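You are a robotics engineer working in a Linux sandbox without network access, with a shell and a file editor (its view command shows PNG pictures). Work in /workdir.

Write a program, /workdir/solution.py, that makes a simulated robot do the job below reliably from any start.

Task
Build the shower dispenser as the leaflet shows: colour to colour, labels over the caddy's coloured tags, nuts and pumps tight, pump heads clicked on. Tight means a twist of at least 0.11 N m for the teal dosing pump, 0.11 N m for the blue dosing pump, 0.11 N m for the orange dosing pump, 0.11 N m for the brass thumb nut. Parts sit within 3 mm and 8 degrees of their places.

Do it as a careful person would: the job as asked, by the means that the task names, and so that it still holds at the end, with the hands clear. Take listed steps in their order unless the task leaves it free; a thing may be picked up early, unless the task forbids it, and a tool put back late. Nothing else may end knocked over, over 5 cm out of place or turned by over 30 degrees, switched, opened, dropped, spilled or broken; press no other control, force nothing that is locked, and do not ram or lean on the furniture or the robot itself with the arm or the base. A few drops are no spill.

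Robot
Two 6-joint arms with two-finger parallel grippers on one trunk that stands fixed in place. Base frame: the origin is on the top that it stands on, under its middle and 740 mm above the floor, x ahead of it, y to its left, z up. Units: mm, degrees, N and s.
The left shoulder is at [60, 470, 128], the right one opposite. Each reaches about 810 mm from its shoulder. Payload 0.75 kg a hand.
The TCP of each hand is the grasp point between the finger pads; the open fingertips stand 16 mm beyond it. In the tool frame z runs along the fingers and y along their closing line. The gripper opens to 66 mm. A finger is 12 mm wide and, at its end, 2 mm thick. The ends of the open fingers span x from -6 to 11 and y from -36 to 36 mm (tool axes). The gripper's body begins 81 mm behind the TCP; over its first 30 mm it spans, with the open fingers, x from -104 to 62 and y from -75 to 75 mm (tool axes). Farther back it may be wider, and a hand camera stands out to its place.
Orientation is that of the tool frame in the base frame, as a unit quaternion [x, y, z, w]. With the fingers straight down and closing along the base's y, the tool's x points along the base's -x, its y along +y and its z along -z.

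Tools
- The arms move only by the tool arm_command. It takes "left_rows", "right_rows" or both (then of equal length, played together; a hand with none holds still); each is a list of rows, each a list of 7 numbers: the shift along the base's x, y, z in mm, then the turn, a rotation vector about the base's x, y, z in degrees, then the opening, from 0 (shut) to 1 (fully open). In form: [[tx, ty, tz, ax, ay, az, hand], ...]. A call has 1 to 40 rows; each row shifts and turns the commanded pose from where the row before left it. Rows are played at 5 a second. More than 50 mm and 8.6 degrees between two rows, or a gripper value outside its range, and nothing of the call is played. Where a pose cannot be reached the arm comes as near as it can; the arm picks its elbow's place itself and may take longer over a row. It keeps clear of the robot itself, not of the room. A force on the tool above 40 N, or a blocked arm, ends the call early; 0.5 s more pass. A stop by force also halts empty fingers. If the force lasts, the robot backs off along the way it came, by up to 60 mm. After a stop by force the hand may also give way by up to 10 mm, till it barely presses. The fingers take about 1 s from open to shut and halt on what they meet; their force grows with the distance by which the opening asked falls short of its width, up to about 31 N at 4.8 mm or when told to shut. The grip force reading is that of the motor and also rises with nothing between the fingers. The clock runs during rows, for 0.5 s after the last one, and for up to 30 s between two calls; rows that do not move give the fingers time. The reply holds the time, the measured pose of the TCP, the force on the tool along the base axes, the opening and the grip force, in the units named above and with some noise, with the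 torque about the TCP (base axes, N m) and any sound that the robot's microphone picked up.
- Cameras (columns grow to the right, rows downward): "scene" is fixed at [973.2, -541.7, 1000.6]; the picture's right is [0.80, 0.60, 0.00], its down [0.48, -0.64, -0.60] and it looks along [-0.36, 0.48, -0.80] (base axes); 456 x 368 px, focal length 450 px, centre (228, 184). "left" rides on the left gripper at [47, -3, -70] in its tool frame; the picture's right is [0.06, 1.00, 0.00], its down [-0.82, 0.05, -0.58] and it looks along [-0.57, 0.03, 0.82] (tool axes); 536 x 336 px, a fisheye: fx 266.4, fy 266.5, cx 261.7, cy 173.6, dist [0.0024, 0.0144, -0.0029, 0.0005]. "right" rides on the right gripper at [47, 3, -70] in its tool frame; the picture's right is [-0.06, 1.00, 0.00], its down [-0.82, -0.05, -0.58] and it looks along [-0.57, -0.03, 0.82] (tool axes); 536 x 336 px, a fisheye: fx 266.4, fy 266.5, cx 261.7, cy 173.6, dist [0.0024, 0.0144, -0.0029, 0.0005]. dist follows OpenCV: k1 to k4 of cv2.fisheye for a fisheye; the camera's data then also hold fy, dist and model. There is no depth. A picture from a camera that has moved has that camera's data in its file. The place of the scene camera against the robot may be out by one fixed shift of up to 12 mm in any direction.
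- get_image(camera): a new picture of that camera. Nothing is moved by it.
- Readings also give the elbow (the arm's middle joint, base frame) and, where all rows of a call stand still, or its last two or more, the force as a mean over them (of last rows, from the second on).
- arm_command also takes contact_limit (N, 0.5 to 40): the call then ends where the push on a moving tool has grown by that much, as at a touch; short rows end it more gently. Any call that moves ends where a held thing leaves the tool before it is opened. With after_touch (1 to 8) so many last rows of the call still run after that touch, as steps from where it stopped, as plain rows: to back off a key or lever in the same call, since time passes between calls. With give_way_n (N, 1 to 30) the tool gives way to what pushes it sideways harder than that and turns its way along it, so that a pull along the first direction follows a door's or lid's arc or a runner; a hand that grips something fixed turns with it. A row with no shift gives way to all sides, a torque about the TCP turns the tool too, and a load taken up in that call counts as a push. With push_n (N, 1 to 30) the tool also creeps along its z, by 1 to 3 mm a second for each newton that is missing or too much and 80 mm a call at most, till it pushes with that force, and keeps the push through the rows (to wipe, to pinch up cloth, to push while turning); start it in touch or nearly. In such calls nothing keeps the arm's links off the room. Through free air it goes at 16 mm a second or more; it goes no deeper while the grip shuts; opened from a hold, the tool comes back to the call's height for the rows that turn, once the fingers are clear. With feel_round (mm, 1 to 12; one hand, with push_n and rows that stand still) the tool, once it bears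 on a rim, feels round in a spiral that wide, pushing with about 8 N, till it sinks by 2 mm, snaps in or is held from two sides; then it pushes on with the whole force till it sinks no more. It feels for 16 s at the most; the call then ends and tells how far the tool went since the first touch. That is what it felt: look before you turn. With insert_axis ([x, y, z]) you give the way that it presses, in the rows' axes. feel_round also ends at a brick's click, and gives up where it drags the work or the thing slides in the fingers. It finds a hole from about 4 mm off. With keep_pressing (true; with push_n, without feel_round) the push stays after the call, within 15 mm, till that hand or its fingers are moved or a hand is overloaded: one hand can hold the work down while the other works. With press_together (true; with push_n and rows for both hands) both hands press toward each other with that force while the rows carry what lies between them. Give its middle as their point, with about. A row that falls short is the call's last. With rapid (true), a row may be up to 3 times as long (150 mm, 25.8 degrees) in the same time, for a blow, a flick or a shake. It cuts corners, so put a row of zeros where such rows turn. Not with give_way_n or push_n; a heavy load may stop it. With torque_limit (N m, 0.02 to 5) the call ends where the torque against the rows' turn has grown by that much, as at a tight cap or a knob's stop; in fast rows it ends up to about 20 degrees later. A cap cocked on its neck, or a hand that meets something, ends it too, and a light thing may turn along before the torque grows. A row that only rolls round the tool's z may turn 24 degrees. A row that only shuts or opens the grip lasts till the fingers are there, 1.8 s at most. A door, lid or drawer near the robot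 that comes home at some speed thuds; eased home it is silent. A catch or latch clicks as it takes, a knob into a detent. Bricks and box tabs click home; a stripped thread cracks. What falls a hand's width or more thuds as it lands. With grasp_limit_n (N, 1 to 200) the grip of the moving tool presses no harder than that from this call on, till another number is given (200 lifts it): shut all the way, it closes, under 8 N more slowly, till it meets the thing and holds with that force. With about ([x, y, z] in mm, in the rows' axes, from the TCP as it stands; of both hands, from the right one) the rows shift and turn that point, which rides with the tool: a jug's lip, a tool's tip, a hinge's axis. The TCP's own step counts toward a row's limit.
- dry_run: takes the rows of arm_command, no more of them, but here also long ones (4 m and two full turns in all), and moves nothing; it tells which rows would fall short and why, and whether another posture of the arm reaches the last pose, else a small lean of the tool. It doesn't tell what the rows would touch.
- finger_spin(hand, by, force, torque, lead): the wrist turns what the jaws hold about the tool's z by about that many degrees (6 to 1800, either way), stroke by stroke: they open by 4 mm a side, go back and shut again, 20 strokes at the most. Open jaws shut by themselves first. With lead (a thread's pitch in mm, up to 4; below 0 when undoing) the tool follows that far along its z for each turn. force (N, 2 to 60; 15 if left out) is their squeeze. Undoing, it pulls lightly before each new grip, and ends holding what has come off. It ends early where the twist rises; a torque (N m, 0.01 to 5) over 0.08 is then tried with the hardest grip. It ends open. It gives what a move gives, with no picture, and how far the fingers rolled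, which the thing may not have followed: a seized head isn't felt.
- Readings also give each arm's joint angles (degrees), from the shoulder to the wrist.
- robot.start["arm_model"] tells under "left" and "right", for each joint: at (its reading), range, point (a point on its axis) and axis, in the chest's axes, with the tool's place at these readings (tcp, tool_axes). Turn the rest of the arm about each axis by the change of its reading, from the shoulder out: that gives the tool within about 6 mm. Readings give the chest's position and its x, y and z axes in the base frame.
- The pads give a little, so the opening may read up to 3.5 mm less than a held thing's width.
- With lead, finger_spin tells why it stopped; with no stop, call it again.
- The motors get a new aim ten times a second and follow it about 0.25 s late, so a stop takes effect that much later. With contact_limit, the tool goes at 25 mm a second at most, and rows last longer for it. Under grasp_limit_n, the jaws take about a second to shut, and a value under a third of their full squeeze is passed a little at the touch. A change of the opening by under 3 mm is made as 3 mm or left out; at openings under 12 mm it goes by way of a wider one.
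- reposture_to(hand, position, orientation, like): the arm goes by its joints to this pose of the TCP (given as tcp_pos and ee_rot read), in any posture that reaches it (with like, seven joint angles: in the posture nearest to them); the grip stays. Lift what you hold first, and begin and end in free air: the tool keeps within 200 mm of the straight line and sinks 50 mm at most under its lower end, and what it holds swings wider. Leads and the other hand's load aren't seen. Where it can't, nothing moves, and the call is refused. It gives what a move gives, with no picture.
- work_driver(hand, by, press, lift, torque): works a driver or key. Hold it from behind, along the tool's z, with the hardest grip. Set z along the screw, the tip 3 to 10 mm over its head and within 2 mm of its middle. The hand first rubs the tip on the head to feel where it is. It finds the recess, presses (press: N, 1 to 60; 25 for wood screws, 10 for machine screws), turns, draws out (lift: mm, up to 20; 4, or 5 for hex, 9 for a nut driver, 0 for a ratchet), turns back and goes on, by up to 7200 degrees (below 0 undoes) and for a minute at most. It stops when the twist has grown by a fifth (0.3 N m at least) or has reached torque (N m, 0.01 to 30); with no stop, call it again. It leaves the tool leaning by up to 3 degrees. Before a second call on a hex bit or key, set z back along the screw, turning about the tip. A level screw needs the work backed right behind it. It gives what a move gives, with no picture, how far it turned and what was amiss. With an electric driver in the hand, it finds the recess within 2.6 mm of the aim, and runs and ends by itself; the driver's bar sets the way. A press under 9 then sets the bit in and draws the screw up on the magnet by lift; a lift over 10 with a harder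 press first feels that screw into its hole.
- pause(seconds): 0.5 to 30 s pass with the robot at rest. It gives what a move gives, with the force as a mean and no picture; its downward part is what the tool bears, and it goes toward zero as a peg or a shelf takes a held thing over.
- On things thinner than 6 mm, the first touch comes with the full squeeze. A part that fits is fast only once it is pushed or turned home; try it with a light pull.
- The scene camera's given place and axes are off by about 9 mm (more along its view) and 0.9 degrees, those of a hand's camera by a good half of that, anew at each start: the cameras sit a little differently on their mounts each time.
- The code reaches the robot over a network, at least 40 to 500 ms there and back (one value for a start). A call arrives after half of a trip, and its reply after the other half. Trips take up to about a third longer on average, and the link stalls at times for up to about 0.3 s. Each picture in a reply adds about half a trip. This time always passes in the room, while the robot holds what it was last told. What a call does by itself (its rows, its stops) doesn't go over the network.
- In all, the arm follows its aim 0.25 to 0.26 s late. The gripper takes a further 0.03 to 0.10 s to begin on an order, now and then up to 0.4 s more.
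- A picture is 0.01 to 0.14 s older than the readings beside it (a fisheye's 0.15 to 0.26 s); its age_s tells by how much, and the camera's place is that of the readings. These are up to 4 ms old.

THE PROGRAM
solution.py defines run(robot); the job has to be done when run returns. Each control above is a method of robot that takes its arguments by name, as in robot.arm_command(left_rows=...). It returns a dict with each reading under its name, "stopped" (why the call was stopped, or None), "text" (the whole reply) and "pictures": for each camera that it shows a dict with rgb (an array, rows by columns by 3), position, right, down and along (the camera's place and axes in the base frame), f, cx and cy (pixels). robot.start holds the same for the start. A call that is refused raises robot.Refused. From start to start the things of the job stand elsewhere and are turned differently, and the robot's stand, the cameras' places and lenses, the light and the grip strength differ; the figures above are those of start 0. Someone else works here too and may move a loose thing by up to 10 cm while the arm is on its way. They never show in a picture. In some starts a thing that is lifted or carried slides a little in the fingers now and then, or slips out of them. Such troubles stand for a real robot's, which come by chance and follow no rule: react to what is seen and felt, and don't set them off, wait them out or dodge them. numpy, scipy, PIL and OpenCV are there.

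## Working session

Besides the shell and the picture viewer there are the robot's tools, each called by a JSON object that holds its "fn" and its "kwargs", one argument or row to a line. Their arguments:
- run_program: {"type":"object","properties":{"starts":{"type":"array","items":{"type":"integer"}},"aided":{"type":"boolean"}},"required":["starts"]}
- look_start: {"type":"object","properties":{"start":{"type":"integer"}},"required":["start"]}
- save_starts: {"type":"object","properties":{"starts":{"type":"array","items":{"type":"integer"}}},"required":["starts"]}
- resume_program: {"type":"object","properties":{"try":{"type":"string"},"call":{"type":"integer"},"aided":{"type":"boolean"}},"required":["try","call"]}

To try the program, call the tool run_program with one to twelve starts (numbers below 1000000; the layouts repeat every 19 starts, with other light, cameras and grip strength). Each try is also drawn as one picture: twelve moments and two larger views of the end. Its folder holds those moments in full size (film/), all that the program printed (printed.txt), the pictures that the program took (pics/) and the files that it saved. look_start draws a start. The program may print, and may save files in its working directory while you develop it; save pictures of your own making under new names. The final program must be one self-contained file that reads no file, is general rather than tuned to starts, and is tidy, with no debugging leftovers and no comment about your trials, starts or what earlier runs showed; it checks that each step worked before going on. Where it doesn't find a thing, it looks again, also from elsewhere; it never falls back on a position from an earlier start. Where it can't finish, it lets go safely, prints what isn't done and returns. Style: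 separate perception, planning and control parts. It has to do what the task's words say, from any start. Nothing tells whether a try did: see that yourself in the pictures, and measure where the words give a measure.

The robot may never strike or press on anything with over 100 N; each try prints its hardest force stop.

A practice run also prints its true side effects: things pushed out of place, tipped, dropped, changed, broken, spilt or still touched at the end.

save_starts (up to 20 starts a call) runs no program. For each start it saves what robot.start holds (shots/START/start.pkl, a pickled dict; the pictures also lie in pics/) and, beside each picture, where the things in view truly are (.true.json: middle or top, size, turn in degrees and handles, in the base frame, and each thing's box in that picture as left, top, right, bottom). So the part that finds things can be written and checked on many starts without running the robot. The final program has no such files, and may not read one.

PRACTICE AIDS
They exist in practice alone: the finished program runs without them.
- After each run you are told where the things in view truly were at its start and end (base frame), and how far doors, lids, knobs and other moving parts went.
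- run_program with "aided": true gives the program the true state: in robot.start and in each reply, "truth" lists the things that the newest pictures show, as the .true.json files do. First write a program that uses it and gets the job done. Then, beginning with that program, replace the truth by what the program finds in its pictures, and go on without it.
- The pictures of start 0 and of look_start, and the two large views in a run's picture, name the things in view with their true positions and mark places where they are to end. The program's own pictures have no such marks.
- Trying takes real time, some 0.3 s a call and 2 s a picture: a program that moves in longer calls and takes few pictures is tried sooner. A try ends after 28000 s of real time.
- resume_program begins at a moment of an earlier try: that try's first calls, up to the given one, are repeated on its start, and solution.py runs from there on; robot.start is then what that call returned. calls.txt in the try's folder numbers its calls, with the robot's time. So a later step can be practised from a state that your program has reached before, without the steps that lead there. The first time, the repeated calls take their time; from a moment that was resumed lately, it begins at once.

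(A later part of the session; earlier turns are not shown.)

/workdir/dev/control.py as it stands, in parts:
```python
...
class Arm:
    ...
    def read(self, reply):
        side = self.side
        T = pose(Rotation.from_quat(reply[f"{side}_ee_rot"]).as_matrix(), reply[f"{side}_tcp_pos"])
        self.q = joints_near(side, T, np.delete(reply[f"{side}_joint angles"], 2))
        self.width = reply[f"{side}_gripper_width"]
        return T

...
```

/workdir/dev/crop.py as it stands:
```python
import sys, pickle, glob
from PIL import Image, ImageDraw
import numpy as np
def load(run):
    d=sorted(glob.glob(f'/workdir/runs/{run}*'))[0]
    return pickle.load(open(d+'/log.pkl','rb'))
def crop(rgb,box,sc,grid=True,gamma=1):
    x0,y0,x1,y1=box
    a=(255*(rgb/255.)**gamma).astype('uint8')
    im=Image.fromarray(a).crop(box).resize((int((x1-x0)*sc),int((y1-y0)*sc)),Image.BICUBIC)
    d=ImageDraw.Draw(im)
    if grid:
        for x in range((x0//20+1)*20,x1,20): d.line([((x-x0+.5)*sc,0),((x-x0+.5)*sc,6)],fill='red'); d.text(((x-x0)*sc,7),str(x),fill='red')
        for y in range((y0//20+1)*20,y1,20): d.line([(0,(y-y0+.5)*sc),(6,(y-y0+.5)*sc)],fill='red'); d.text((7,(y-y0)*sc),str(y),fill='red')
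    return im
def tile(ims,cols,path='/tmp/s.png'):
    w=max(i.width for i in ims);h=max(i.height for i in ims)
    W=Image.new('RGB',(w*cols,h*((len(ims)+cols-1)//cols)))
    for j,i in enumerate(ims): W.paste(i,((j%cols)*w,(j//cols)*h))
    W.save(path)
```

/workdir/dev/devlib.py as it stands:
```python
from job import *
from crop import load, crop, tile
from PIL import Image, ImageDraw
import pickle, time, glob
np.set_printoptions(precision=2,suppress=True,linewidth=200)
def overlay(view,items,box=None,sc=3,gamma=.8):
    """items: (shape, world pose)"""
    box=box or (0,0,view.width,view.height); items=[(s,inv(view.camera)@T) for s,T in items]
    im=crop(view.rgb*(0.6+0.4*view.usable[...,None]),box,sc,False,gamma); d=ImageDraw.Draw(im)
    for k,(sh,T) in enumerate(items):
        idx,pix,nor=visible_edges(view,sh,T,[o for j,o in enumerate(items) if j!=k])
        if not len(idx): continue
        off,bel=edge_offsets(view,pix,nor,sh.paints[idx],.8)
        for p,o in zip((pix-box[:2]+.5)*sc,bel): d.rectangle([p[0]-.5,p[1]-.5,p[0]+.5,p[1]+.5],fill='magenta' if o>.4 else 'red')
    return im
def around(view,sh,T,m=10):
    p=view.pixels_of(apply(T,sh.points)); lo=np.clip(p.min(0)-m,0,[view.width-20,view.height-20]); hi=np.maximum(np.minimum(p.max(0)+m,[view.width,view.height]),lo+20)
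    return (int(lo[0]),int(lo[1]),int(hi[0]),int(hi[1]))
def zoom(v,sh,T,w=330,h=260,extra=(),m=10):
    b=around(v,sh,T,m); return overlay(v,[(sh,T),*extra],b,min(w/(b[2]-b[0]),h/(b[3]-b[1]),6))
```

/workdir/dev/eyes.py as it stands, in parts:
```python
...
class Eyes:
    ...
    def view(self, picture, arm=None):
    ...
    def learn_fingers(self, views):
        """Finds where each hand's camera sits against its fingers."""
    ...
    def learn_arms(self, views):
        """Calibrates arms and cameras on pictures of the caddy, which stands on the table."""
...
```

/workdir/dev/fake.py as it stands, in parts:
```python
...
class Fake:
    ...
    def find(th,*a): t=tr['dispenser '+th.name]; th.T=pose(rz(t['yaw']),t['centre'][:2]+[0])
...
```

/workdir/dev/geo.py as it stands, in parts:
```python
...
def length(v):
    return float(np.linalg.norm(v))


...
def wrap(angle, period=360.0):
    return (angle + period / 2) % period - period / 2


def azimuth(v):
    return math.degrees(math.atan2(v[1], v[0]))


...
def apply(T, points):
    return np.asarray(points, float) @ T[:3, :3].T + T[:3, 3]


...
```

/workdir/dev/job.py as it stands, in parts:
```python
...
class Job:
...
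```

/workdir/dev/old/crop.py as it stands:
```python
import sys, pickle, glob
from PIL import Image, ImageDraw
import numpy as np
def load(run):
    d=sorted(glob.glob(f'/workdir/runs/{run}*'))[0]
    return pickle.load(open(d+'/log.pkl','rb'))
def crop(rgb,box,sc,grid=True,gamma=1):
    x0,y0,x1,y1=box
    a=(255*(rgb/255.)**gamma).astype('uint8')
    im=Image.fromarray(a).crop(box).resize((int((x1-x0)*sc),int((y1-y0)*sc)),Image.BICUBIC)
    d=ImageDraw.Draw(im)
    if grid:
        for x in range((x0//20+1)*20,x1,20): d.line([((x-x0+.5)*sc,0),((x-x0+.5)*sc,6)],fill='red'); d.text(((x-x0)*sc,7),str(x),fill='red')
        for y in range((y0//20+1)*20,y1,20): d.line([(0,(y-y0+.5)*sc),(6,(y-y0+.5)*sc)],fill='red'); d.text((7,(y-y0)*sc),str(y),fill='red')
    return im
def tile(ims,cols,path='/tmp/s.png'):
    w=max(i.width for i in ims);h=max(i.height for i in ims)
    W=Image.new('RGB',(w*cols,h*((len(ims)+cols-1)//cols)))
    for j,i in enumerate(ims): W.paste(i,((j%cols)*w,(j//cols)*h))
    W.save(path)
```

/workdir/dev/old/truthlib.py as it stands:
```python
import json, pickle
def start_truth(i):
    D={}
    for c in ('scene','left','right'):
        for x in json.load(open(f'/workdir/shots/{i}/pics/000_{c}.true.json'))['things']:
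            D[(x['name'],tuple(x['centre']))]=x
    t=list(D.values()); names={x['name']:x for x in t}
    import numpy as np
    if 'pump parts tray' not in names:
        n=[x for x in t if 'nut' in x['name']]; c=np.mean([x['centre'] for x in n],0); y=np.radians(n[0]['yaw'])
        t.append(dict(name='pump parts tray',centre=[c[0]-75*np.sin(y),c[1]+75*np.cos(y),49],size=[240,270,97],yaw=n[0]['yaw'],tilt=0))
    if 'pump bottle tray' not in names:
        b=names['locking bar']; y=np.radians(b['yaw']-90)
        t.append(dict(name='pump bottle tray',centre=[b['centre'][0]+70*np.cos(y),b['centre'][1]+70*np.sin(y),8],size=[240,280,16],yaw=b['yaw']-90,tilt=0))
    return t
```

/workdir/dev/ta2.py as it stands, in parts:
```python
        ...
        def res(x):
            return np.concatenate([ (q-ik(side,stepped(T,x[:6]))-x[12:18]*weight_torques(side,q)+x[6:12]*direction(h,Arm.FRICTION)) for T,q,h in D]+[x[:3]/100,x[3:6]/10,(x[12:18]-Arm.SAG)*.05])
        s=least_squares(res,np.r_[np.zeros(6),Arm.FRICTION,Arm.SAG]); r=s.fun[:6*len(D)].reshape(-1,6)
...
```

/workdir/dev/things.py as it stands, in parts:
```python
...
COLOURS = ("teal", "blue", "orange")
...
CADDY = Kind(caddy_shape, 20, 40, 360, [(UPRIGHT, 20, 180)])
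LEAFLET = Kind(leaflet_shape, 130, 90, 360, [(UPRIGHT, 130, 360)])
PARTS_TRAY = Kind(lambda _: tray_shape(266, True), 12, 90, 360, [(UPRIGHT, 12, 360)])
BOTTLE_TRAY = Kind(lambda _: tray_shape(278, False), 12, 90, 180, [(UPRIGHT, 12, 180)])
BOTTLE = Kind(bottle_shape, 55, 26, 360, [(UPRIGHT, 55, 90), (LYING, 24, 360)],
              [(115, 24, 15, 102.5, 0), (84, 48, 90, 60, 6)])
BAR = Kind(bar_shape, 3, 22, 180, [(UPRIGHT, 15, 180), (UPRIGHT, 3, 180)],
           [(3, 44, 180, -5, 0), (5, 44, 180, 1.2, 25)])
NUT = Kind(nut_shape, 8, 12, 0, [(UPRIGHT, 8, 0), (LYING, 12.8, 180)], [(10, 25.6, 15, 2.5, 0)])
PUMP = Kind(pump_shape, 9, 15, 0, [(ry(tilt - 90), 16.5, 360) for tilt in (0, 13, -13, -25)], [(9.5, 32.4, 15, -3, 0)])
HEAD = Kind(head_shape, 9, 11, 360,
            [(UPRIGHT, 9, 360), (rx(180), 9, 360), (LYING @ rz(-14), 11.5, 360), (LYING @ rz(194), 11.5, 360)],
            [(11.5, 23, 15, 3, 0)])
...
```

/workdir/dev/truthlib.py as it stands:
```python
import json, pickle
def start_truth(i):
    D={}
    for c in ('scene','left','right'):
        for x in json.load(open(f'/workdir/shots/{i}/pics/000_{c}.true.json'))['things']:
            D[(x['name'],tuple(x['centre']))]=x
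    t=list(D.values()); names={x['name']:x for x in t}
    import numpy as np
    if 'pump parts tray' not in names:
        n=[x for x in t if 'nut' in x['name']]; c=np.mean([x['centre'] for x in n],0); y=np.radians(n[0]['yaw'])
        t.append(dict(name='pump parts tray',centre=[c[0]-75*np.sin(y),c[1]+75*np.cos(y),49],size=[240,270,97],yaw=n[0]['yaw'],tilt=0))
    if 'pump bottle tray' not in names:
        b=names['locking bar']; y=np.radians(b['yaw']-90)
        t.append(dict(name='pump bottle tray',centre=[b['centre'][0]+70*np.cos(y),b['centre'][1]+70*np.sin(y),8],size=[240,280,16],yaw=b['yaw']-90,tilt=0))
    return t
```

```bash
cd /workdir/dev && sed -i 's/ik(side,stepped(T,x\[:6\]))/ik(side,shifted(T@pose(rot(x[3:6])),x[:3]))/' ta2.py && python ta2.py | tail -13
```

```text
t4 l off [-0.1  0.4  8.5  0.8 -1.  -0.2] f [0.33 0.61 0.26 0.09 0.04 0.29] sag [ 0.18  0.12  0.61 -0.29] res [0.07 0.11 0.18 0.1  0.16 0.2 ]
t4 r off [-0.5 -0.2 10.9 -1.1 -1.  -0.2] f [0.29 0.56 0.5  0.11 0.19 0.44] sag [ 0.13  0.23  0.75 -0.72] res [0.15 0.14 0.16 0.14 0.15 0.15]
t5 l off [-0.3  1.1  7.2  1.  -0.9 -0.2] f [0.33 0.52 0.47 0.04 0.06 0.43] sag [0.12 0.17 0.25 0.3 ] res [0.15 0.18 0.32 0.15 0.23 0.16]
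t5 r off [ 0.4 -0.6  9.   0.7 -1.1 -0. ] f [ 0.34  0.47  0.25  0.15 -0.08  0.34] sag [ 0.15  0.19 -0.05 -0.72] res [0.08 0.26 0.26 0.17 0.17 0.14]
t6 l off [-0.4  0.7  8.1  0.9 -0.8 -0.1] f [ 0.28  0.5   0.37  0.07 -0.06  0.34] sag [ 0.13  0.2   2.71 -0.11] res [0.17 0.13 0.14 0.1  0.08 0.21]
t6 r off [-1.8 -2.6 10.9 -1.3 -0.7  0. ] f [0.3  0.64 0.45 0.1  0.06 0.07] sag [0.19 0.09 0.92 0.04] res [0.19 0.07 0.15 0.14 0.08 0.21]
t7 l off [-0.1  0.1  6.2  0.8 -1.  -0.1] f [0.26 0.53 0.39 0.03 0.17 0.28] sag [0.12 0.19 1.18 0.11] res [0.24 0.17 0.29 0.18 0.15 0.26]
t7 r off [ 1.4 -0.3  3.   0.7 -0.7 -0.2] f [0.27 0.47 0.36 0.01 0.   0.08] sag [ 0.12 -0.04  2.66  2.78] res [0.13 0.19 0.18 0.12 0.21 0.23]
t8 l off [-1.2  0.4  5.9  0.7 -0.9  0. ] f [0.33 0.61 0.45 0.1  0.06 0.27] sag [0.16 0.11 0.25 0.3 ] res [0.16 0.13 0.2  0.13 0.15 0.26]
t8 r off [ 0.2 -0.6  9.9 -1.2 -0.6  0. ] f [ 0.26  0.53  0.38  0.1  -0.06  0.23] sag [0.14 0.1  1.08 0.99] res [0.19 0.22 0.17 0.13 0.1  0.19]
t9 l off [-0.9  0.5  6.2  0.5 -0.8 -0. ] f [0.37 0.63 0.26 0.05 0.11 0.36] sag [0.18 0.12 0.78 0.42] res [0.08 0.12 0.21 0.15 0.14 0.17]
t9 r off [-0.5 -0.5 10.8 -1.3 -0.9 -0. ] f [ 0.32  0.57  0.57  0.   -0.    0.27] sag [0.13 0.14 1.91 0.39] res [0.15 0.19 0.28 0.08 0.13 0.19]
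[-0.36 -0.3   7.73  0.15 -0.87 -0.06  0.3   0.57  0.39  0.06  0.05  0.28 -0.    0.15  0.11  1.08  0.5   1.72] [1.11 0.94 2.35 0.88 0.16 0.1  0.05 0.07 0.11 0.05 0.08 0.11 0.   0.03 0.07 0.73 0.85 2.5 ]
```

```bash
cd /workdir/dev && cat >> devlib.py <<'E'
from truthlib import start_truth
class Stub: pass
def rundir(tag): return sorted(glob.glob(f'/workdir/runs/{tag}'))[0]
def load_views(d,upto=None):
    C=pickle.load(open(d+'/calls.pkl','rb')); r=Stub(); r.start=C[0][2]; j=Job(r); V=[]
    for name,kw,rep in C[1:upto]:
        if name=='get_image':
            V.append(j.eyes.view(rep['pictures'][kw['camera']],j.arms.get(kw['camera']))); V[-1].truth=rep.get('truth')
        elif 'left_tcp_pos' in rep:
            for a in j.arms.values(): a.read(rep)
    return j,V
NAMES={'caddy':'dispenser caddy','leaflet':'dispenser leaflet','parts tray':'pump parts tray','bottle tray':'pump bottle tray','locking bar':'locking bar','first nut':'brass thumb nut','second nut':'brass thumb nut'}
for c in COLOURS: NAMES.update({c+' bottle':c+' pump bottle',c+' pump':c+' dosing pump',c+' pump head':c+' pump head'})
def centre(th):
    k=th.kind; return apply(th.T,{PUMP:(0,0,-23.8),HEAD:(0,-10.3,9),BOTTLE:(0,0,61),BAR:(0,0,3),NUT:(0,0,8),CADDY:(0,0,64),LEAFLET:(0,0,133),PARTS_TRAY:(0,0,49),BOTTLE_TRAY:(0,0,8)}[k])
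def error(th,truth):
    c=[t for t in truth if t['name']==NAMES[th.name]]
    if th.T is None or not c: return None
    t=min(c,key=lambda t:length(centre(th)-t['centre'])); per={PUMP:0,NUT:0,BOTTLE:90,BAR:180,BOTTLE_TRAY:180,CADDY:180}.get(th.kind,360)
    return np.r_[centre(th)-t['centre'],wrap(azimuth(th.T[:,0])-t['yaw'],per) if per else 0]
E
cat > tp1.py <<'E'
from devlib import *
import sys
for i in map(int,sys.argv[1:]):
    j,V=load_views(rundir(f'00[89]_start{i}')); w,e=j.world,j.eyes; TR=start_truth(i); t0=time.time()
    e.find(w.caddy,V[:1],[np.array([470,0])],160); e.learn_fingers(V); t1=time.time(); n=e.learn_arms(V); t2=time.time()
    print(i,len(V),'fingers',[len(g[2]) for g in e.groups[:2]],n,'misfit',np.percentile([s.misfit for g in e.groups for s in g[2]],[50,90,100]).round(1),'caddy',error(w.caddy,TR).round(1),'t',round(t1-t0,1),round(t2-t1,1))
    out=''
    for th,seeds,reach in [(w.leaflet,[(190,0)],160),(w.trays[0],[(510,320)],130),(w.trays[1],[(510,-320)],130)]+[(p,[(510,-400)] if p is w.bar else None,110 if p is w.bar else None) for p in w.parts]:
        t0=time.time(); s=e.find(th,V,seeds and np.array(seeds,float),reach); er=error(th,TR)
        bad=er is None or length(er[:3])>(4 if th.kind.grips else 12) or abs(er[3])>5
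        out+=f" {'!!'+th.name+str(None if er is None else er.round()) if bad else th.name[0]+th.name.split()[-1][0]}:{th.proof:.2f}/{len(s)}/{time.time()-t0:.1f}s"
    print('  ',out)
E
export OMP_NUM_THREADS=1 OPENBLAS_NUM_THREADS=1; (python tp1.py 0 1 2 3 4 5 > /tmp/a.txt 2>&1 &  python tp1.py 6 7 8 9 10 11 > /tmp/b.txt 2>&1; wait); cat /tmp/a.txt /tmp/b.txt
```

```text
0 20 fingers [4, 4] {'left': 8, 'right': 6} misfit [ 1.6  3.3 10.1] caddy [ 4.4 -0.8  0.   0.2] t 0.5 9.8
    ll:0.53/2/0.7s pt:0.52/5/0.7s bt:0.56/5/0.4s !!teal bottle[ 4. -2.  0.  0.]:0.60/5/1.0s !!blue bottle[ 4. -2.  0. -1.]:0.50/5/1.2s ob:0.49/5/1.3s !!locking barNone:0.14/0/1.2s !!teal pump[ 4.  4. -1.  0.]:0.37/5/3.8s bp:0.54/5/4.4s !!orange pump[ 4. -0.  3.  0.]:0.62/5/4.3s th:0.65/5/1.3s !!blue pump head[  5.   0.  -0. 177.]:0.49/5/1.6s !!orange pump head[ 76. -22.  -0. -21.]:0.60/5/1.8s !!first nut[ 5.  0. -0.  0.]:0.78/5/0.9s !!second nut[-47.  21.   0.   0.]:0.58/5/0.5s
1 20 fingers [4, 4] {'left': 8, 'right': 7} misfit [1.7 3.8 5. ] caddy [ 1.2 -0.9  0.   0.1] t 0.4 8.8
    ll:0.45/1/0.4s pt:0.54/5/0.7s bt:0.57/5/0.4s !!teal bottle[ 2. -3. -0.  0.]:0.66/5/0.9s bb:0.58/5/1.2s ob:0.56/5/1.1s !!locking barNone:0.11/0/1.3s tp:0.56/5/4.2s bp:0.55/5/4.1s op:0.56/5/4.2s th:0.70/5/1.6s bh:0.40/5/1.7s !!orange pump head[   1.    1.   -0. -179.]:0.53/5/1.7s fn:0.67/5/0.7s sn:0.66/5/0.4s
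2 20 fingers [4, 4] {'left': 7, 'right': 5} misfit [ 1.4  6.4 28.8] caddy [-8.   0.2  0.  -0. ] t 0.4 7.8
    ll:0.54/3/0.7s pt:0.52/5/0.6s bt:0.52/5/0.4s !!teal bottle[-7. -1.  0.  1.]:0.57/5/1.3s !!blue bottle[-7. -0.  1.  0.]:0.54/5/1.2s !!orange bottle[-8. -0.  2. -0.]:0.51/5/1.1s !!locking barNone:0.10/0/1.2s !!teal pump[-8.  2.  0.  0.]:0.53/5/2.9s !!blue pump[-8.  3. -1.  0.]:0.49/5/4.5s !!orange pumpNone:0.09/0/4.3s !!teal pump head[-10.   1.   0. 178.]:0.63/5/1.3s !!blue pump head[-8.  2. -0.  0.]:0.60/5/1.7s !!orange pump head[  -9.    2.   -0. -180.]:0.62/5/1.6s !!first nut[-8.  2. -0.  0.]:0.74/5/0.8s !!second nut[-7.  0. -0.  0.]:0.69/5/0.6s
3 20 fingers [4, 4] {'left': 7, 'right': 6} misfit [ 1.3  4.  14.9] caddy [-0.9 -5.4  0.  -0.3] t 0.5 8.7
    ll:0.47/3/0.7s pt:0.59/5/0.6s bt:0.64/4/0.4s !!teal bottle[-3. -9. -0.  0.]:0.53/5/1.0s !!blue bottle[-4. -8.  0. -0.]:0.61/5/1.0s !!orange bottle[-5. -6.  1. -1.]:0.57/5/1.2s !!locking bar[-12.  -2. -11.  -0.]:0.21/2/1.3s !!teal pump[ 2. -3. -1.  0.]:0.52/4/2.0s bp:0.56/5/4.9s !!orange pump[ 1. -4. -0.  0.]:0.62/4/4.7s !!teal pump head[ 2. -6. -0. -1.]:0.68/5/1.2s !!blue pump head[ 2. -5. -1. -0.]:0.64/5/1.9s !!orange pump head[ 3. -5. -1. -1.]:0.68/5/1.8s !!first nut[ 3. -5. -0.  0.]:0.69/5/0.9s !!second nut[ 2. -6. -0.  0.]:0.68/5/0.5s
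4 20 fingers [4, 4] {'left': 8, 'right': 7} misfit [1.6 3.5 5.4] caddy [-2.5 -0.3  0.  -0.3] t 0.5 8.9
    ll:0.47/2/0.5s pt:0.50/5/0.8s bt:0.58/5/0.5s tb:0.64/5/1.4s !!blue bottle[-4. -2.  1. -0.]:0.58/5/1.2s !!orange bottle[-4. -1.  1. -1.]:0.57/5/1.2s !!locking barNone:0.19/0/1.4s !!teal pump[-58.  26.  -0.   0.]:0.32/5/2.9s bp:0.67/5/2.3s op:0.64/5/4.9s th:0.71/5/0.9s bh:0.73/5/0.9s oh:0.64/5/2.0s fn:0.74/5/0.9s sn:0.69/5/0.5s
5 20 fingers [4, 4] {'left': 7, 'right': 7} misfit [1.9 3.3 6.7] caddy [ 2.   2.3  0.  -0.4] t 0.5 8.8
    ll:0.50/4/0.3s pt:0.43/5/0.7s bt:0.47/5/0.4s tb:0.68/5/0.9s bb:0.52/5/1.1s ob:0.63/5/1.2s !!locking barNone:0.14/0/1.2s !!teal pump[ 1.  5. -2.  0.]:0.61/5/3.9s !!blue pumpNone:0.00/0/4.1s !!orange pump[ 2.  3. -1.  0.]:0.54/5/4.3s th:0.68/5/1.5s bh:0.70/5/1.6s !!orange pump head[  2.   4.  -0. 178.]:0.61/5/1.7s fn:0.77/5/0.7s sn:0.63/5/0.5s
6 13 fingers [4, 4] {'left': 4, 'right': 4} misfit [1.1 2.1 2.5] caddy [-8.2 -0.5  0.  -0.6] t 0.5 3.5
    ll:0.31/3/0.7s pt:0.59/5/0.7s bt:0.63/5/0.4s !!teal bottle[-9. -2.  0. -0.]:0.56/5/1.1s !!blue bottle[-10.  -1.  -0.  -1.]:0.57/5/1.2s !!orange bottle[-9. -1.  1. -0.]:0.50/5/1.0s !!locking barNone:0.09/0/1.3s !!teal pump[-9.  2.  0.  0.]:0.54/3/2.1s !!blue pump[-6.  2. -1.  0.]:0.65/5/4.1s !!orange pump[-7.  1.  1.  0.]:0.67/5/4.1s !!teal pump head[-8.  1. -0. -1.]:0.73/5/0.7s !!blue pump head[-7.  1. -1.  0.]:0.62/5/1.6s !!orange pump head[-7.  1. -0. -0.]:0.70/4/1.4s !!first nut[-7.  1. -0.  0.]:0.78/5/0.7s !!second nut[-7.  1. -0.  0.]:0.76/5/0.4s
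7 20 fingers [4, 4] {'left': 7, 'right': 7} misfit [ 1.7  3.2 29.9] caddy [ 4.1  0.   0.  -0.2] t 0.4 8.2
    ll:0.53/3/0.7s pt:0.55/5/0.7s bt:0.54/5/0.4s !!teal bottle[ 5. -3. -0. -0.]:0.63/5/1.0s !!blue bottle[ 5. -3. -0.  0.]:0.68/5/1.2s !!orange bottle[ 4. -2.  0. -0.]:0.56/5/1.4s !!locking barNone:0.16/0/1.3s tp:0.47/4/2.2s bp:0.68/5/4.1s !!orange pump[ 4.  2. -1.  0.]:0.68/5/4.2s !!teal pump head[ 4.  0.  0. -0.]:0.65/5/1.4s bh:0.68/5/1.3s oh:0.67/5/1.8s fn:0.77/5/0.9s !!second nut[ 4.  2. -0.  0.]:0.76/5/0.5s
8 20 fingers [4, 4] {'left': 7, 'right': 7} misfit [1.2 2.3 3.1] caddy [-3.2 -0.1  0.  -0.1] t 0.4 7.7
    ll:0.55/4/0.7s pt:0.59/5/0.6s bt:0.60/5/0.4s tb:0.68/5/0.9s bb:0.57/5/1.1s !!orange bottle[-4. -3.  1. -0.]:0.59/5/1.1s !!locking barNone:0.10/0/1.3s tp:0.52/5/2.1s bp:0.66/5/2.7s op:0.66/5/4.1s th:0.75/5/0.8s bh:0.70/5/0.8s oh:0.68/5/1.7s fn:0.81/5/0.8s sn:0.73/5/0.5s
9 20 fingers [4, 4] {'left': 8, 'right': 6} misfit [ 1.6  6.7 17.9] caddy [ 0.2 -2.   0.  -0.5] t 0.4 7.6
    ll:0.50/1/0.6s pt:0.57/5/0.7s bt:0.57/5/0.3s tb:0.63/5/0.8s bb:0.61/5/1.2s ob:0.62/5/1.2s !!locking barNone:0.09/0/1.3s tp:0.59/5/2.1s bp:0.65/5/3.5s op:0.54/5/4.6s th:0.66/5/1.0s bh:0.69/5/1.3s !!orange pump head[ 116. -130.   -0. -168.]:0.71/5/1.9s fn:0.61/5/0.8s !!second nut[-109.   52.    5.    0.]:0.54/5/0.5s
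10 20 fingers [4, 4] {'left': 8, 'right': 7} misfit [1.9 2.9 5.5] caddy [ 1.3 -2.   0.  -0.3] t 0.4 8.6
    ll:0.37/1/0.2s pt:0.57/5/0.7s bt:0.63/5/0.4s !!teal bottle[ 1. -4. -0. -0.]:0.65/5/1.2s !!blue bottle[ 0. -4.  0. -1.]:0.60/5/1.2s ob:0.62/5/1.1s !!locking barNone:0.11/0/1.3s tp:0.48/5/2.8s bp:0.58/5/4.2s op:0.39/5/4.3s th:0.68/5/1.0s !!blue pump head[   2.    0.   -0. -178.]:0.43/5/1.7s oh:0.59/5/1.7s fn:0.68/5/0.8s sn:0.64/5/0.4s
11 20 fingers [4, 4] {'left': 8, 'right': 7} misfit [1.4 2.6 3.5] caddy [ 7.4 -3.4  0.  -0.3] t 0.4 8.5
    ll:0.53/4/0.7s pt:0.55/5/0.7s bt:0.42/5/0.4s !!teal bottle[ 7. -7. -0.  0.]:0.59/5/1.0s !!blue bottle[ 7. -6.  0. -1.]:0.59/5/1.2s !!orange bottle[ 6. -5.  1. -1.]:0.55/5/1.2s !!locking bar[  0.   2. -10.  -1.]:0.23/4/1.4s !!teal pumpNone:0.09/0/1.5s !!blue pump[10. -4. -1.  0.]:0.54/5/3.8s !!orange pump[10. -1. -1.  0.]:0.72/5/4.3s !!teal pump head[ 9. -3. -0. -0.]:0.73/5/1.0s !!blue pump head[ 8. -2. -0.  1.]:0.70/5/1.1s !!orange pump head[ 82. -34.  -0. -25.]:0.70/5/1.8s !!first nut[ 9. -3. -0.  0.]:0.77/5/0.8s !!second nut[-74.  49.   0.   0.]:0.65/5/0.5s
```

```bash
cd /workdir/dev; ls -la; wc -l *.py; cat mk.sh; cat geo.py kin.py shapes.py
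```

```text
total 280
drwxr-xr-x 3 agent agent  4096 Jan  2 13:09 .
drwxr-xr-x 8 agent agent  4096 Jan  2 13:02 ..
-rw-r--r-- 1 agent agent   341 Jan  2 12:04 build.py
-rw-r--r-- 1 agent agent  5037 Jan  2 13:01 calib.py
-rw-r--r-- 1 agent agent  3647 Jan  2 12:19 cam0.py
-rw-r--r-- 1 agent agent 11308 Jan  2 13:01 camera.py
-rw-r--r-- 1 agent agent  6051 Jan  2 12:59 control.py
-rw-r--r-- 1 agent agent   967 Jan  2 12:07 crop.py
-rw-r--r-- 1 agent agent  2607 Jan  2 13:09 devlib.py
-rw-r--r-- 1 agent agent  1748 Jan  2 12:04 e1.py
-rw-r--r-- 1 agent agent  3245 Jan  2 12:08 e2.py
-rw-r--r-- 1 agent agent  4116 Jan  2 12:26 e3.py
-rw-r--r-- 1 agent agent  3472 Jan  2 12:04 explore_lib.py
-rw-r--r-- 1 agent agent 10681 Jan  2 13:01 eyes.py
-rw-r--r-- 1 agent agent   841 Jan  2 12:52 f1.py
-rw-r--r-- 1 agent agent   592 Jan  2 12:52 f2.py
-rw-r--r-- 1 agent agent  1436 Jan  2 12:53 f3.py
-rw-r--r-- 1 agent agent   810 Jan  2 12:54 f4.py
-rw-r--r-- 1 agent agent  1022 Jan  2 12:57 f5.py
-rw-r--r-- 1 agent agent  1143 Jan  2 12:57 f6.py
-rw-r--r-- 1 agent agent   512 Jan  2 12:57 f7.py
-rw-r--r-- 1 agent agent  1183 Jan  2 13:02 fake.py
-rw-r--r-- 1 agent agent  2526 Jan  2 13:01 geo.py
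-rw-r--r-- 1 agent agent  2420 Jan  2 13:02 job.py
-rw-r--r-- 1 agent agent  3368 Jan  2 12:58 kin.py
-rw-r--r-- 1 agent agent  2085 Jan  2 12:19 m1.py
-rw-r--r-- 1 agent agent  4098 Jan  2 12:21 m2.py
-rw-r--r-- 1 agent agent  2010 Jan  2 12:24 m3.py
-rw-r--r-- 1 agent agent  1134 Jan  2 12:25 m4.py
-rw-r--r-- 1 agent agent   570 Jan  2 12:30 m5.py
-rw-r--r-- 1 agent agent   280 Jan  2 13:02 m_survey.py
-rw-r--r-- 1 agent agent  4501 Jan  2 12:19 meas.py
-rwxr-xr-x 1 agent agent   192 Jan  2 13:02 mk.sh
drwxr-xr-x 2 agent agent  4096 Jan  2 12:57 old
-rw-r--r-- 1 agent agent  2779 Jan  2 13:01 plan.py
-rw-r--r-- 1 agent agent  3397 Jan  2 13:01 room.py
-rw-r--r-- 1 agent agent  5336 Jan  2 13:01 shapes.py
-rw-r--r-- 1 agent agent  4458 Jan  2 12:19 shapes0.py
-rw-r--r-- 1 agent agent   701 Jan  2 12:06 sheet.py
-rw-r--r-- 1 agent agent  1015 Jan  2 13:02 spy.py
-rw-r--r-- 1 agent agent   958 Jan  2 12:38 t1.py
-rw-r--r-- 1 agent agent  1201 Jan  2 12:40 t2.py
-rw-r--r-- 1 agent agent  2035 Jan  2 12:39 t3.py
-rw-r--r-- 1 agent agent  3318 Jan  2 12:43 t4.py
-rw-r--r-- 1 agent agent  2351 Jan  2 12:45 t5.py
-rw-r--r-- 1 agent agent  2482 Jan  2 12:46 t6.py
-rw-r--r-- 1 agent agent  1384 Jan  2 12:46 t7.py
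-rw-r--r-- 1 agent agent   882 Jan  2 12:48 t8.py
-rw-r--r-- 1 agent agent   586 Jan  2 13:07 ta1.py
-rw-r--r-- 1 agent agent  1340 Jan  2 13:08 ta2.py
-rw-r--r-- 1 agent agent   696 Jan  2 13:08 ta3.py
-rw-r--r-- 1 agent agent  9392 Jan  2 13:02 things.py
-rw-r--r-- 1 agent agent  3637 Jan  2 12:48 things0.py
-rw-r--r-- 1 agent agent  1087 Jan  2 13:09 tp1.py
-rw-r--r-- 1 agent agent   859 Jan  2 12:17 truthlib.py
-rw-r--r-- 1 agent agent   793 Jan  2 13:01 ts1.py
-rw-r--r-- 1 agent agent   436 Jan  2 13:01 ts2.py
     8 build.py
   101 calib.py
    72 cam0.py
   202 camera.py
   117 control.py
    20 crop.py
    40 devlib.py
    43 e1.py
    72 e2.py
    91 e3.py
    61 explore_lib.py
   211 eyes.py
    12 f1.py
    11 f2.py
    17 f3.py
    13 f4.py
    17 f5.py
    24 f6.py
     7 f7.py
    20 fake.py
   112 geo.py
    53 job.py
    77 kin.py
    31 m1.py
    68 m2.py
    33 m3.py
    25 m4.py
    10 m5.py
     7 m_survey.py
    76 meas.py
    58 plan.py
    69 room.py
    99 shapes.py
    88 shapes0.py
    11 sheet.py
    21 spy.py
    16 t1.py
    15 t2.py
    27 t3.py
    46 t4.py
    29 t5.py
    35 t6.py
    23 t7.py
    12 t8.py
    12 ta1.py
    26 ta2.py
    11 ta3.py
   209 things.py
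    57 things0.py
    12 tp1.py
    15 truthlib.py
    12 ts1.py
    10 ts2.py
  2564 total
#!/bin/bash
cd /workdir/dev && python build.py geo.py kin.py shapes.py things.py room.py camera.py calib.py eyes.py plan.py control.py job.py "$@" && python -m py_compile /workdir/solution.py
import copy
import functools
import itertools
import math
import time

import cv2
import numpy as np
from scipy.spatial.transform import Rotation


class Setback(Exception):
    """A step did not go as planned."""


# ======================================================================================
# Geometry (mm, degrees; a pose is a 4 x 4 matrix)
# ======================================================================================

X, Y, Z = np.eye(3)


def length(v):
    return float(np.linalg.norm(v))


def unit(v):
    return np.asarray(v, float) / max(length(v), 1e-12)


def wrap(angle, period=360.0):
    return (angle + period / 2) % period - period / 2


def azimuth(v):
    return math.degrees(math.atan2(v[1], v[0]))


def angle_between(a, b):
    return math.degrees(math.atan2(length(np.cross(a, b)), float(np.dot(a, b))))


def rot(vector):
    return cv2.Rodrigues(np.radians(np.asarray(vector, float)))[0]


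def rotvec(R):
    return np.degrees(Rotation.from_matrix(R).as_rotvec())


def rx(a):
    c, s = math.cos(math.radians(a)), math.sin(math.radians(a))
    return np.array([[1, 0, 0], [0, c, -s], [0, s, c]])


def ry(a):
    c, s = math.cos(math.radians(a)), math.sin(math.radians(a))
    return np.array([[c, 0, s], [0, 1, 0], [-s, 0, c]])


def rz(a):
    c, s = math.cos(math.radians(a)), math.sin(math.radians(a))
    return np.array([[c, -s, 0], [s, c, 0], [0, 0, 1]])


def pose(R=None, p=(0, 0, 0)):
    T = np.eye(4)
    if R is not None:
        T[:3, :3] = R
    T[:3, 3] = p
    return T


def inv(T):
    return pose(T[:3, :3].T, -T[:3, :3].T @ T[:3, 3])


def apply(T, points):
    return np.asarray(points, float) @ T[:3, :3].T + T[:3, 3]


def shifted(T, step):
    return pose(T[:3, :3], T[:3, 3] + step)


def levelled(T):
    """The upright pose on the table that is nearest to T."""
    return pose(rz(azimuth(T[:, 0])), (T[0, 3], T[1, 3], 0))


def twist(x):
    """The pose that shifts by x[:3] and turns by x[3:]."""
    return pose(rot(x[3:]), x[:3])


def untwist(T):
    return np.r_[T[:3, 3], rotvec(T[:3, :3])]


def step_between(A, B):
    """Shift and turn, along the base axes, that lead from pose A to pose B."""
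    return np.r_[B[:3, 3] - A[:3, 3], rotvec(B[:3, :3] @ A[:3, :3].T)]


def stepped(T, step):
    return pose(rot(step[3:]) @ T[:3, :3], T[:3, 3] + step[:3])


def grid(reach, step):
    """Symmetric values from -reach to reach, no more than step apart."""
    n = int(math.ceil(reach / step))
    return np.linspace(-reach, reach, 2 * n + 1)
from geo import *
# ======================================================================================
# Kinematics
# ======================================================================================

SIDES = ("left", "right")
SIGN = {"left": -1.0, "right": 1.0}
SHOULDER = {"left": np.array([60.0, 470.0, 128.0]), "right": np.array([60.0, -470.0, 128.0])}
UPPER_ARM = np.array([59.5, 0.0, 300.0])
FOREARM, HAND = 300.0, 199.8
JOINT_LOW = np.array([-150.0, -90.0, 17.0, -125.0, 9.0, -173.0])
JOINT_HIGH = np.array([150.0, 69.0, 160.0, 125.0, 122.0, 173.0])
FULL_OPENING = 66.0


def chain(side, q):
    """Tool pose, joint axes and a point on each axis, for six joint angles."""
    s, shoulder = SIGN[side], SHOULDER[side]
    turret = rz(s * q[0])
    elbow = shoulder + turret @ ry(q[1]) @ UPPER_ARM
    forearm = turret @ ry(q[1] + q[2])
    wrist = elbow + FOREARM * forearm[:, 2]
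    fork = forearm @ rz(s * q[3])
    R = fork @ ry(q[4]) @ rz(s * q[5])
    axes = np.array([s * Z, turret[:, 1], turret[:, 1], s * forearm[:, 2], fork[:, 1], s * R[:, 2]])
    return pose(R, wrist + HAND * R[:, 2]), axes, np.array([shoulder, shoulder, elbow, wrist, wrist, wrist])


def fk(side, q):
    return chain(side, q)[0]


def jacobian(side, q, point=(0, 0, 0)):
    """Shift of a point on the tool (mm) and turn of the tool (degrees) for each degree of each joint."""
    T, axes, points = chain(side, q)
    return np.vstack([np.radians(np.cross(axes, apply(T, point) - points)).T, axes.T])


def weight_torques(side, q):
    """Torque (N m) that the arm's own weight puts on each joint."""
    T, axes, points = chain(side, q)
    masses = [(points[1:3].mean(0), 0.8, 2), (points[2:4].mean(0), 0.75, 3), (apply(T, (-10, 0, -120)), 0.9, 6)]
    torques = np.zeros(6)
    for centre, mass, joints in masses:
        lever = (centre - points[:joints]) / 1000
        torques[:joints] += 9.81 * mass * (lever[:, 0] * axes[:joints, 1] - lever[:, 1] * axes[:joints, 0])
    return torques


def ik(side, T):
    """Joint angles for a tool pose, with the elbow up and the wrist not flipped; None if it is out of reach."""
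    s = SIGN[side]
    w = T[:3, 3] - HAND * T[:3, 2] - SHOULDER[side]
    upper, crank = length(UPPER_ARM), math.degrees(math.atan2(UPPER_ARM[0], UPPER_ARM[2]))
    c = (w @ w - upper ** 2 - FOREARM ** 2) / (2 * upper * FOREARM)
    if abs(c) > 1:
        return None
    bend = math.acos(c)
    lean = math.atan2(math.hypot(w[0], w[1]), w[2]) - math.atan2(FOREARM * math.sin(bend), upper + FOREARM * c)
    heading, shoulder, elbow = azimuth(w), math.degrees(lean) - crank, math.degrees(bend) + crank
    M = (rz(heading) @ ry(shoulder + elbow)).T @ T[:3, :3]
    return np.array([s * heading, shoulder, elbow, s * azimuth(M[:, 2]),
                     math.degrees(math.acos(np.clip(M[2, 2], -1, 1))), s * azimuth((-M[2, 0], M[2, 1]))])


def within_limits(q, margin=0.0):
    return q is not None and bool(np.all(q > JOINT_LOW + margin) and np.all(q < JOINT_HIGH - margin))


def joints_near(side, T, q):
    """Joint angles that give the pose T, found from angles close to them."""
    q = np.array(q, float)
    scale = np.array([1, 1, 1, 4, 4, 4.0])
    for _ in range(4):
        J = jacobian(side, q) * scale[:, None]
        q += np.linalg.solve(J.T @ J + 0.003 * np.eye(6), J.T @ (step_between(fk(side, q), T) * scale))
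    return q
from kin import *
# ======================================================================================
# Shapes of the things
# ======================================================================================


def circle(radius, centre=(0, 0), sides=32):
    a = np.arange(sides) * 2 * np.pi / sides
    return np.c_[np.cos(a), np.sin(a)] * radius + centre


def rectangle(width, depth, corner=0.0, centre=(0, 0)):
    half = np.array([width, depth]) / 2 - corner
    arc = np.linspace(0, np.pi / 2, 5) if corner else [0.0]
    return np.array([half * sign + corner * np.array([math.cos(a + k * np.pi / 2), math.sin(a + k * np.pi / 2)])
                     for k, sign in enumerate([(1, 1), (-1, 1), (-1, -1), (1, -1)]) for a in arc]) + centre


def at_height(outline, z):
    return np.c_[outline, np.full(len(outline), z)]


class Shape:
    """A rigid thing: sample points on its edges, convex solids that hide what lies behind them, and rounded
    boxes (centre, half sizes, corner radius) to keep clear of."""

    def __init__(self, spacing):
        self.spacing = spacing
        self.solids, self.boxes, self.outlines, self.samples, self.paints = [], [], [], [], []

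    def edge(self, a, b, first, second, paint, drawn=False):
        """An edge between two faces. It shows where it is an outline, or, if drawn, wherever the first face does."""
        a, b = np.asarray(a, float), np.asarray(b, float)
        count = max(1, int(length(b - a) / self.spacing + 0.43))
        for s in (np.arange(count) + 0.5) / count:
            self.samples.append(np.r_[a + s * (b - a), unit(b - a), first, second, drawn])
            self.paints.append(paint)

    def ring(self, corners, face, paint, hole=False):
        """A closed edge drawn on a face, anticlockwise seen from outside; the paint is inside it, or round a hole."""
        for a, b in zip(corners, np.roll(corners, -1, 0)):
            self.edge(a, b, face, unit(np.cross(b - a, face)) * (-1 if hole else 1), paint, True)

    def loft(self, sections, paint, foot=True, top=True, corner=0.0, solid=True):
        """A convex body through (outline, height) sections. Without foot or top, that rim is left out."""
        rings = [at_height(outline, z) for outline, z in sections]
        n = len(rings[0])
        bands = [[unit(np.cross(lo[(i + 1) % n] - lo[i], hi[i] - lo[i])) for i in range(n)]
                 for lo, hi in zip(rings, rings[1:])]
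        planes = [np.r_[-Z, -rings[0][0, 2]], np.r_[Z, rings[-1][0, 2]]]
        for band, lo in zip(bands, rings):
            planes += [np.r_[band[i], band[i] @ lo[i]] for i in range(0, n, 2 if n > 20 else 1)]
        low, high = np.vstack(rings).min(0), np.vstack(rings).max(0)
        if solid:
            self.solids.append((np.array(planes), (low + high) / 2, length(high - low) / 2))
            self.boxes.append(np.r_[(low + high) / 2, (high - low) / 2, corner])
            self.outlines.append(np.vstack(rings))
        faces = [[-Z] * n] + bands + [[Z] * n]
        for k, i in itertools.product(range(len(rings)), range(n if paint else 0)):
            if (foot or k > 0) and (top or k < len(rings) - 1):
                self.edge(rings[k][i], rings[k][(i + 1) % n], faces[k][i], faces[k + 1][i], paint)
            if k:
                self.edge(rings[k - 1][i], rings[k][i], faces[k][i - 1], faces[k][i], paint)

    def prism(self, outline, z0, z1, paint, **options):
        self.loft([(outline, z0), (outline, z1)], paint, **options)

    def lathe(self, profile, paint, centre=(0, 0), **options):
        widest = max(r for r, _ in profile)
        sides = 32 if widest > 6 else 16
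        self.loft([(circle(r, centre, sides), z) for r, z in profile], paint, corner=widest, **options)

    def add(self, other, offset):
        self.samples += [row + np.r_[offset, np.zeros(10)] for row in other.samples]
        self.paints += list(other.paints)
        self.solids += [(np.c_[planes[:, :3], planes[:, 3] + planes[:, :3] @ offset], centre + offset, radius)
                        for planes, centre, radius in other.solids]

    def done(self):
        samples = np.array(self.samples).reshape(-1, 13)
        self.points, self.tangents, self.first, self.second = (samples[:, k:k + 3] for k in (0, 3, 6, 9))
        self.drawn, self.paints, self.boxes = samples[:, 12] > 0, np.array(self.paints), np.array(self.boxes)
        self.middle = (self.points.min(0) + self.points.max(0)) / 2
        self.radius = np.linalg.norm(self.points - self.middle, axis=1).max()
        return self

    def hides(self, eye, points, shrink=0.4):
        """Which of the points cannot be seen from the eye (both in this shape's frame)."""
        hidden = np.zeros(len(points), bool)
        rays = points - eye
        squares = (rays ** 2).sum(1)
        for planes, centre, radius in self.solids:
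            along = np.clip(rays @ (centre - eye) / squares, 0, 1)
            near = np.flatnonzero(((eye + along[:, None] * rays - centre) ** 2).sum(1) < radius ** 2)
            if len(near):
                rate = rays[near] @ planes[:, :3].T
                cut = (planes[:, 3] - shrink - planes[:, :3] @ eye) / np.where(np.abs(rate) < 1e-9, 1e-9, rate)
                hidden[near] |= np.where(rate < 0, cut, 0).max(1) < np.where(rate >= 0, cut, 1).min(1).clip(max=1)
        return hidden
```

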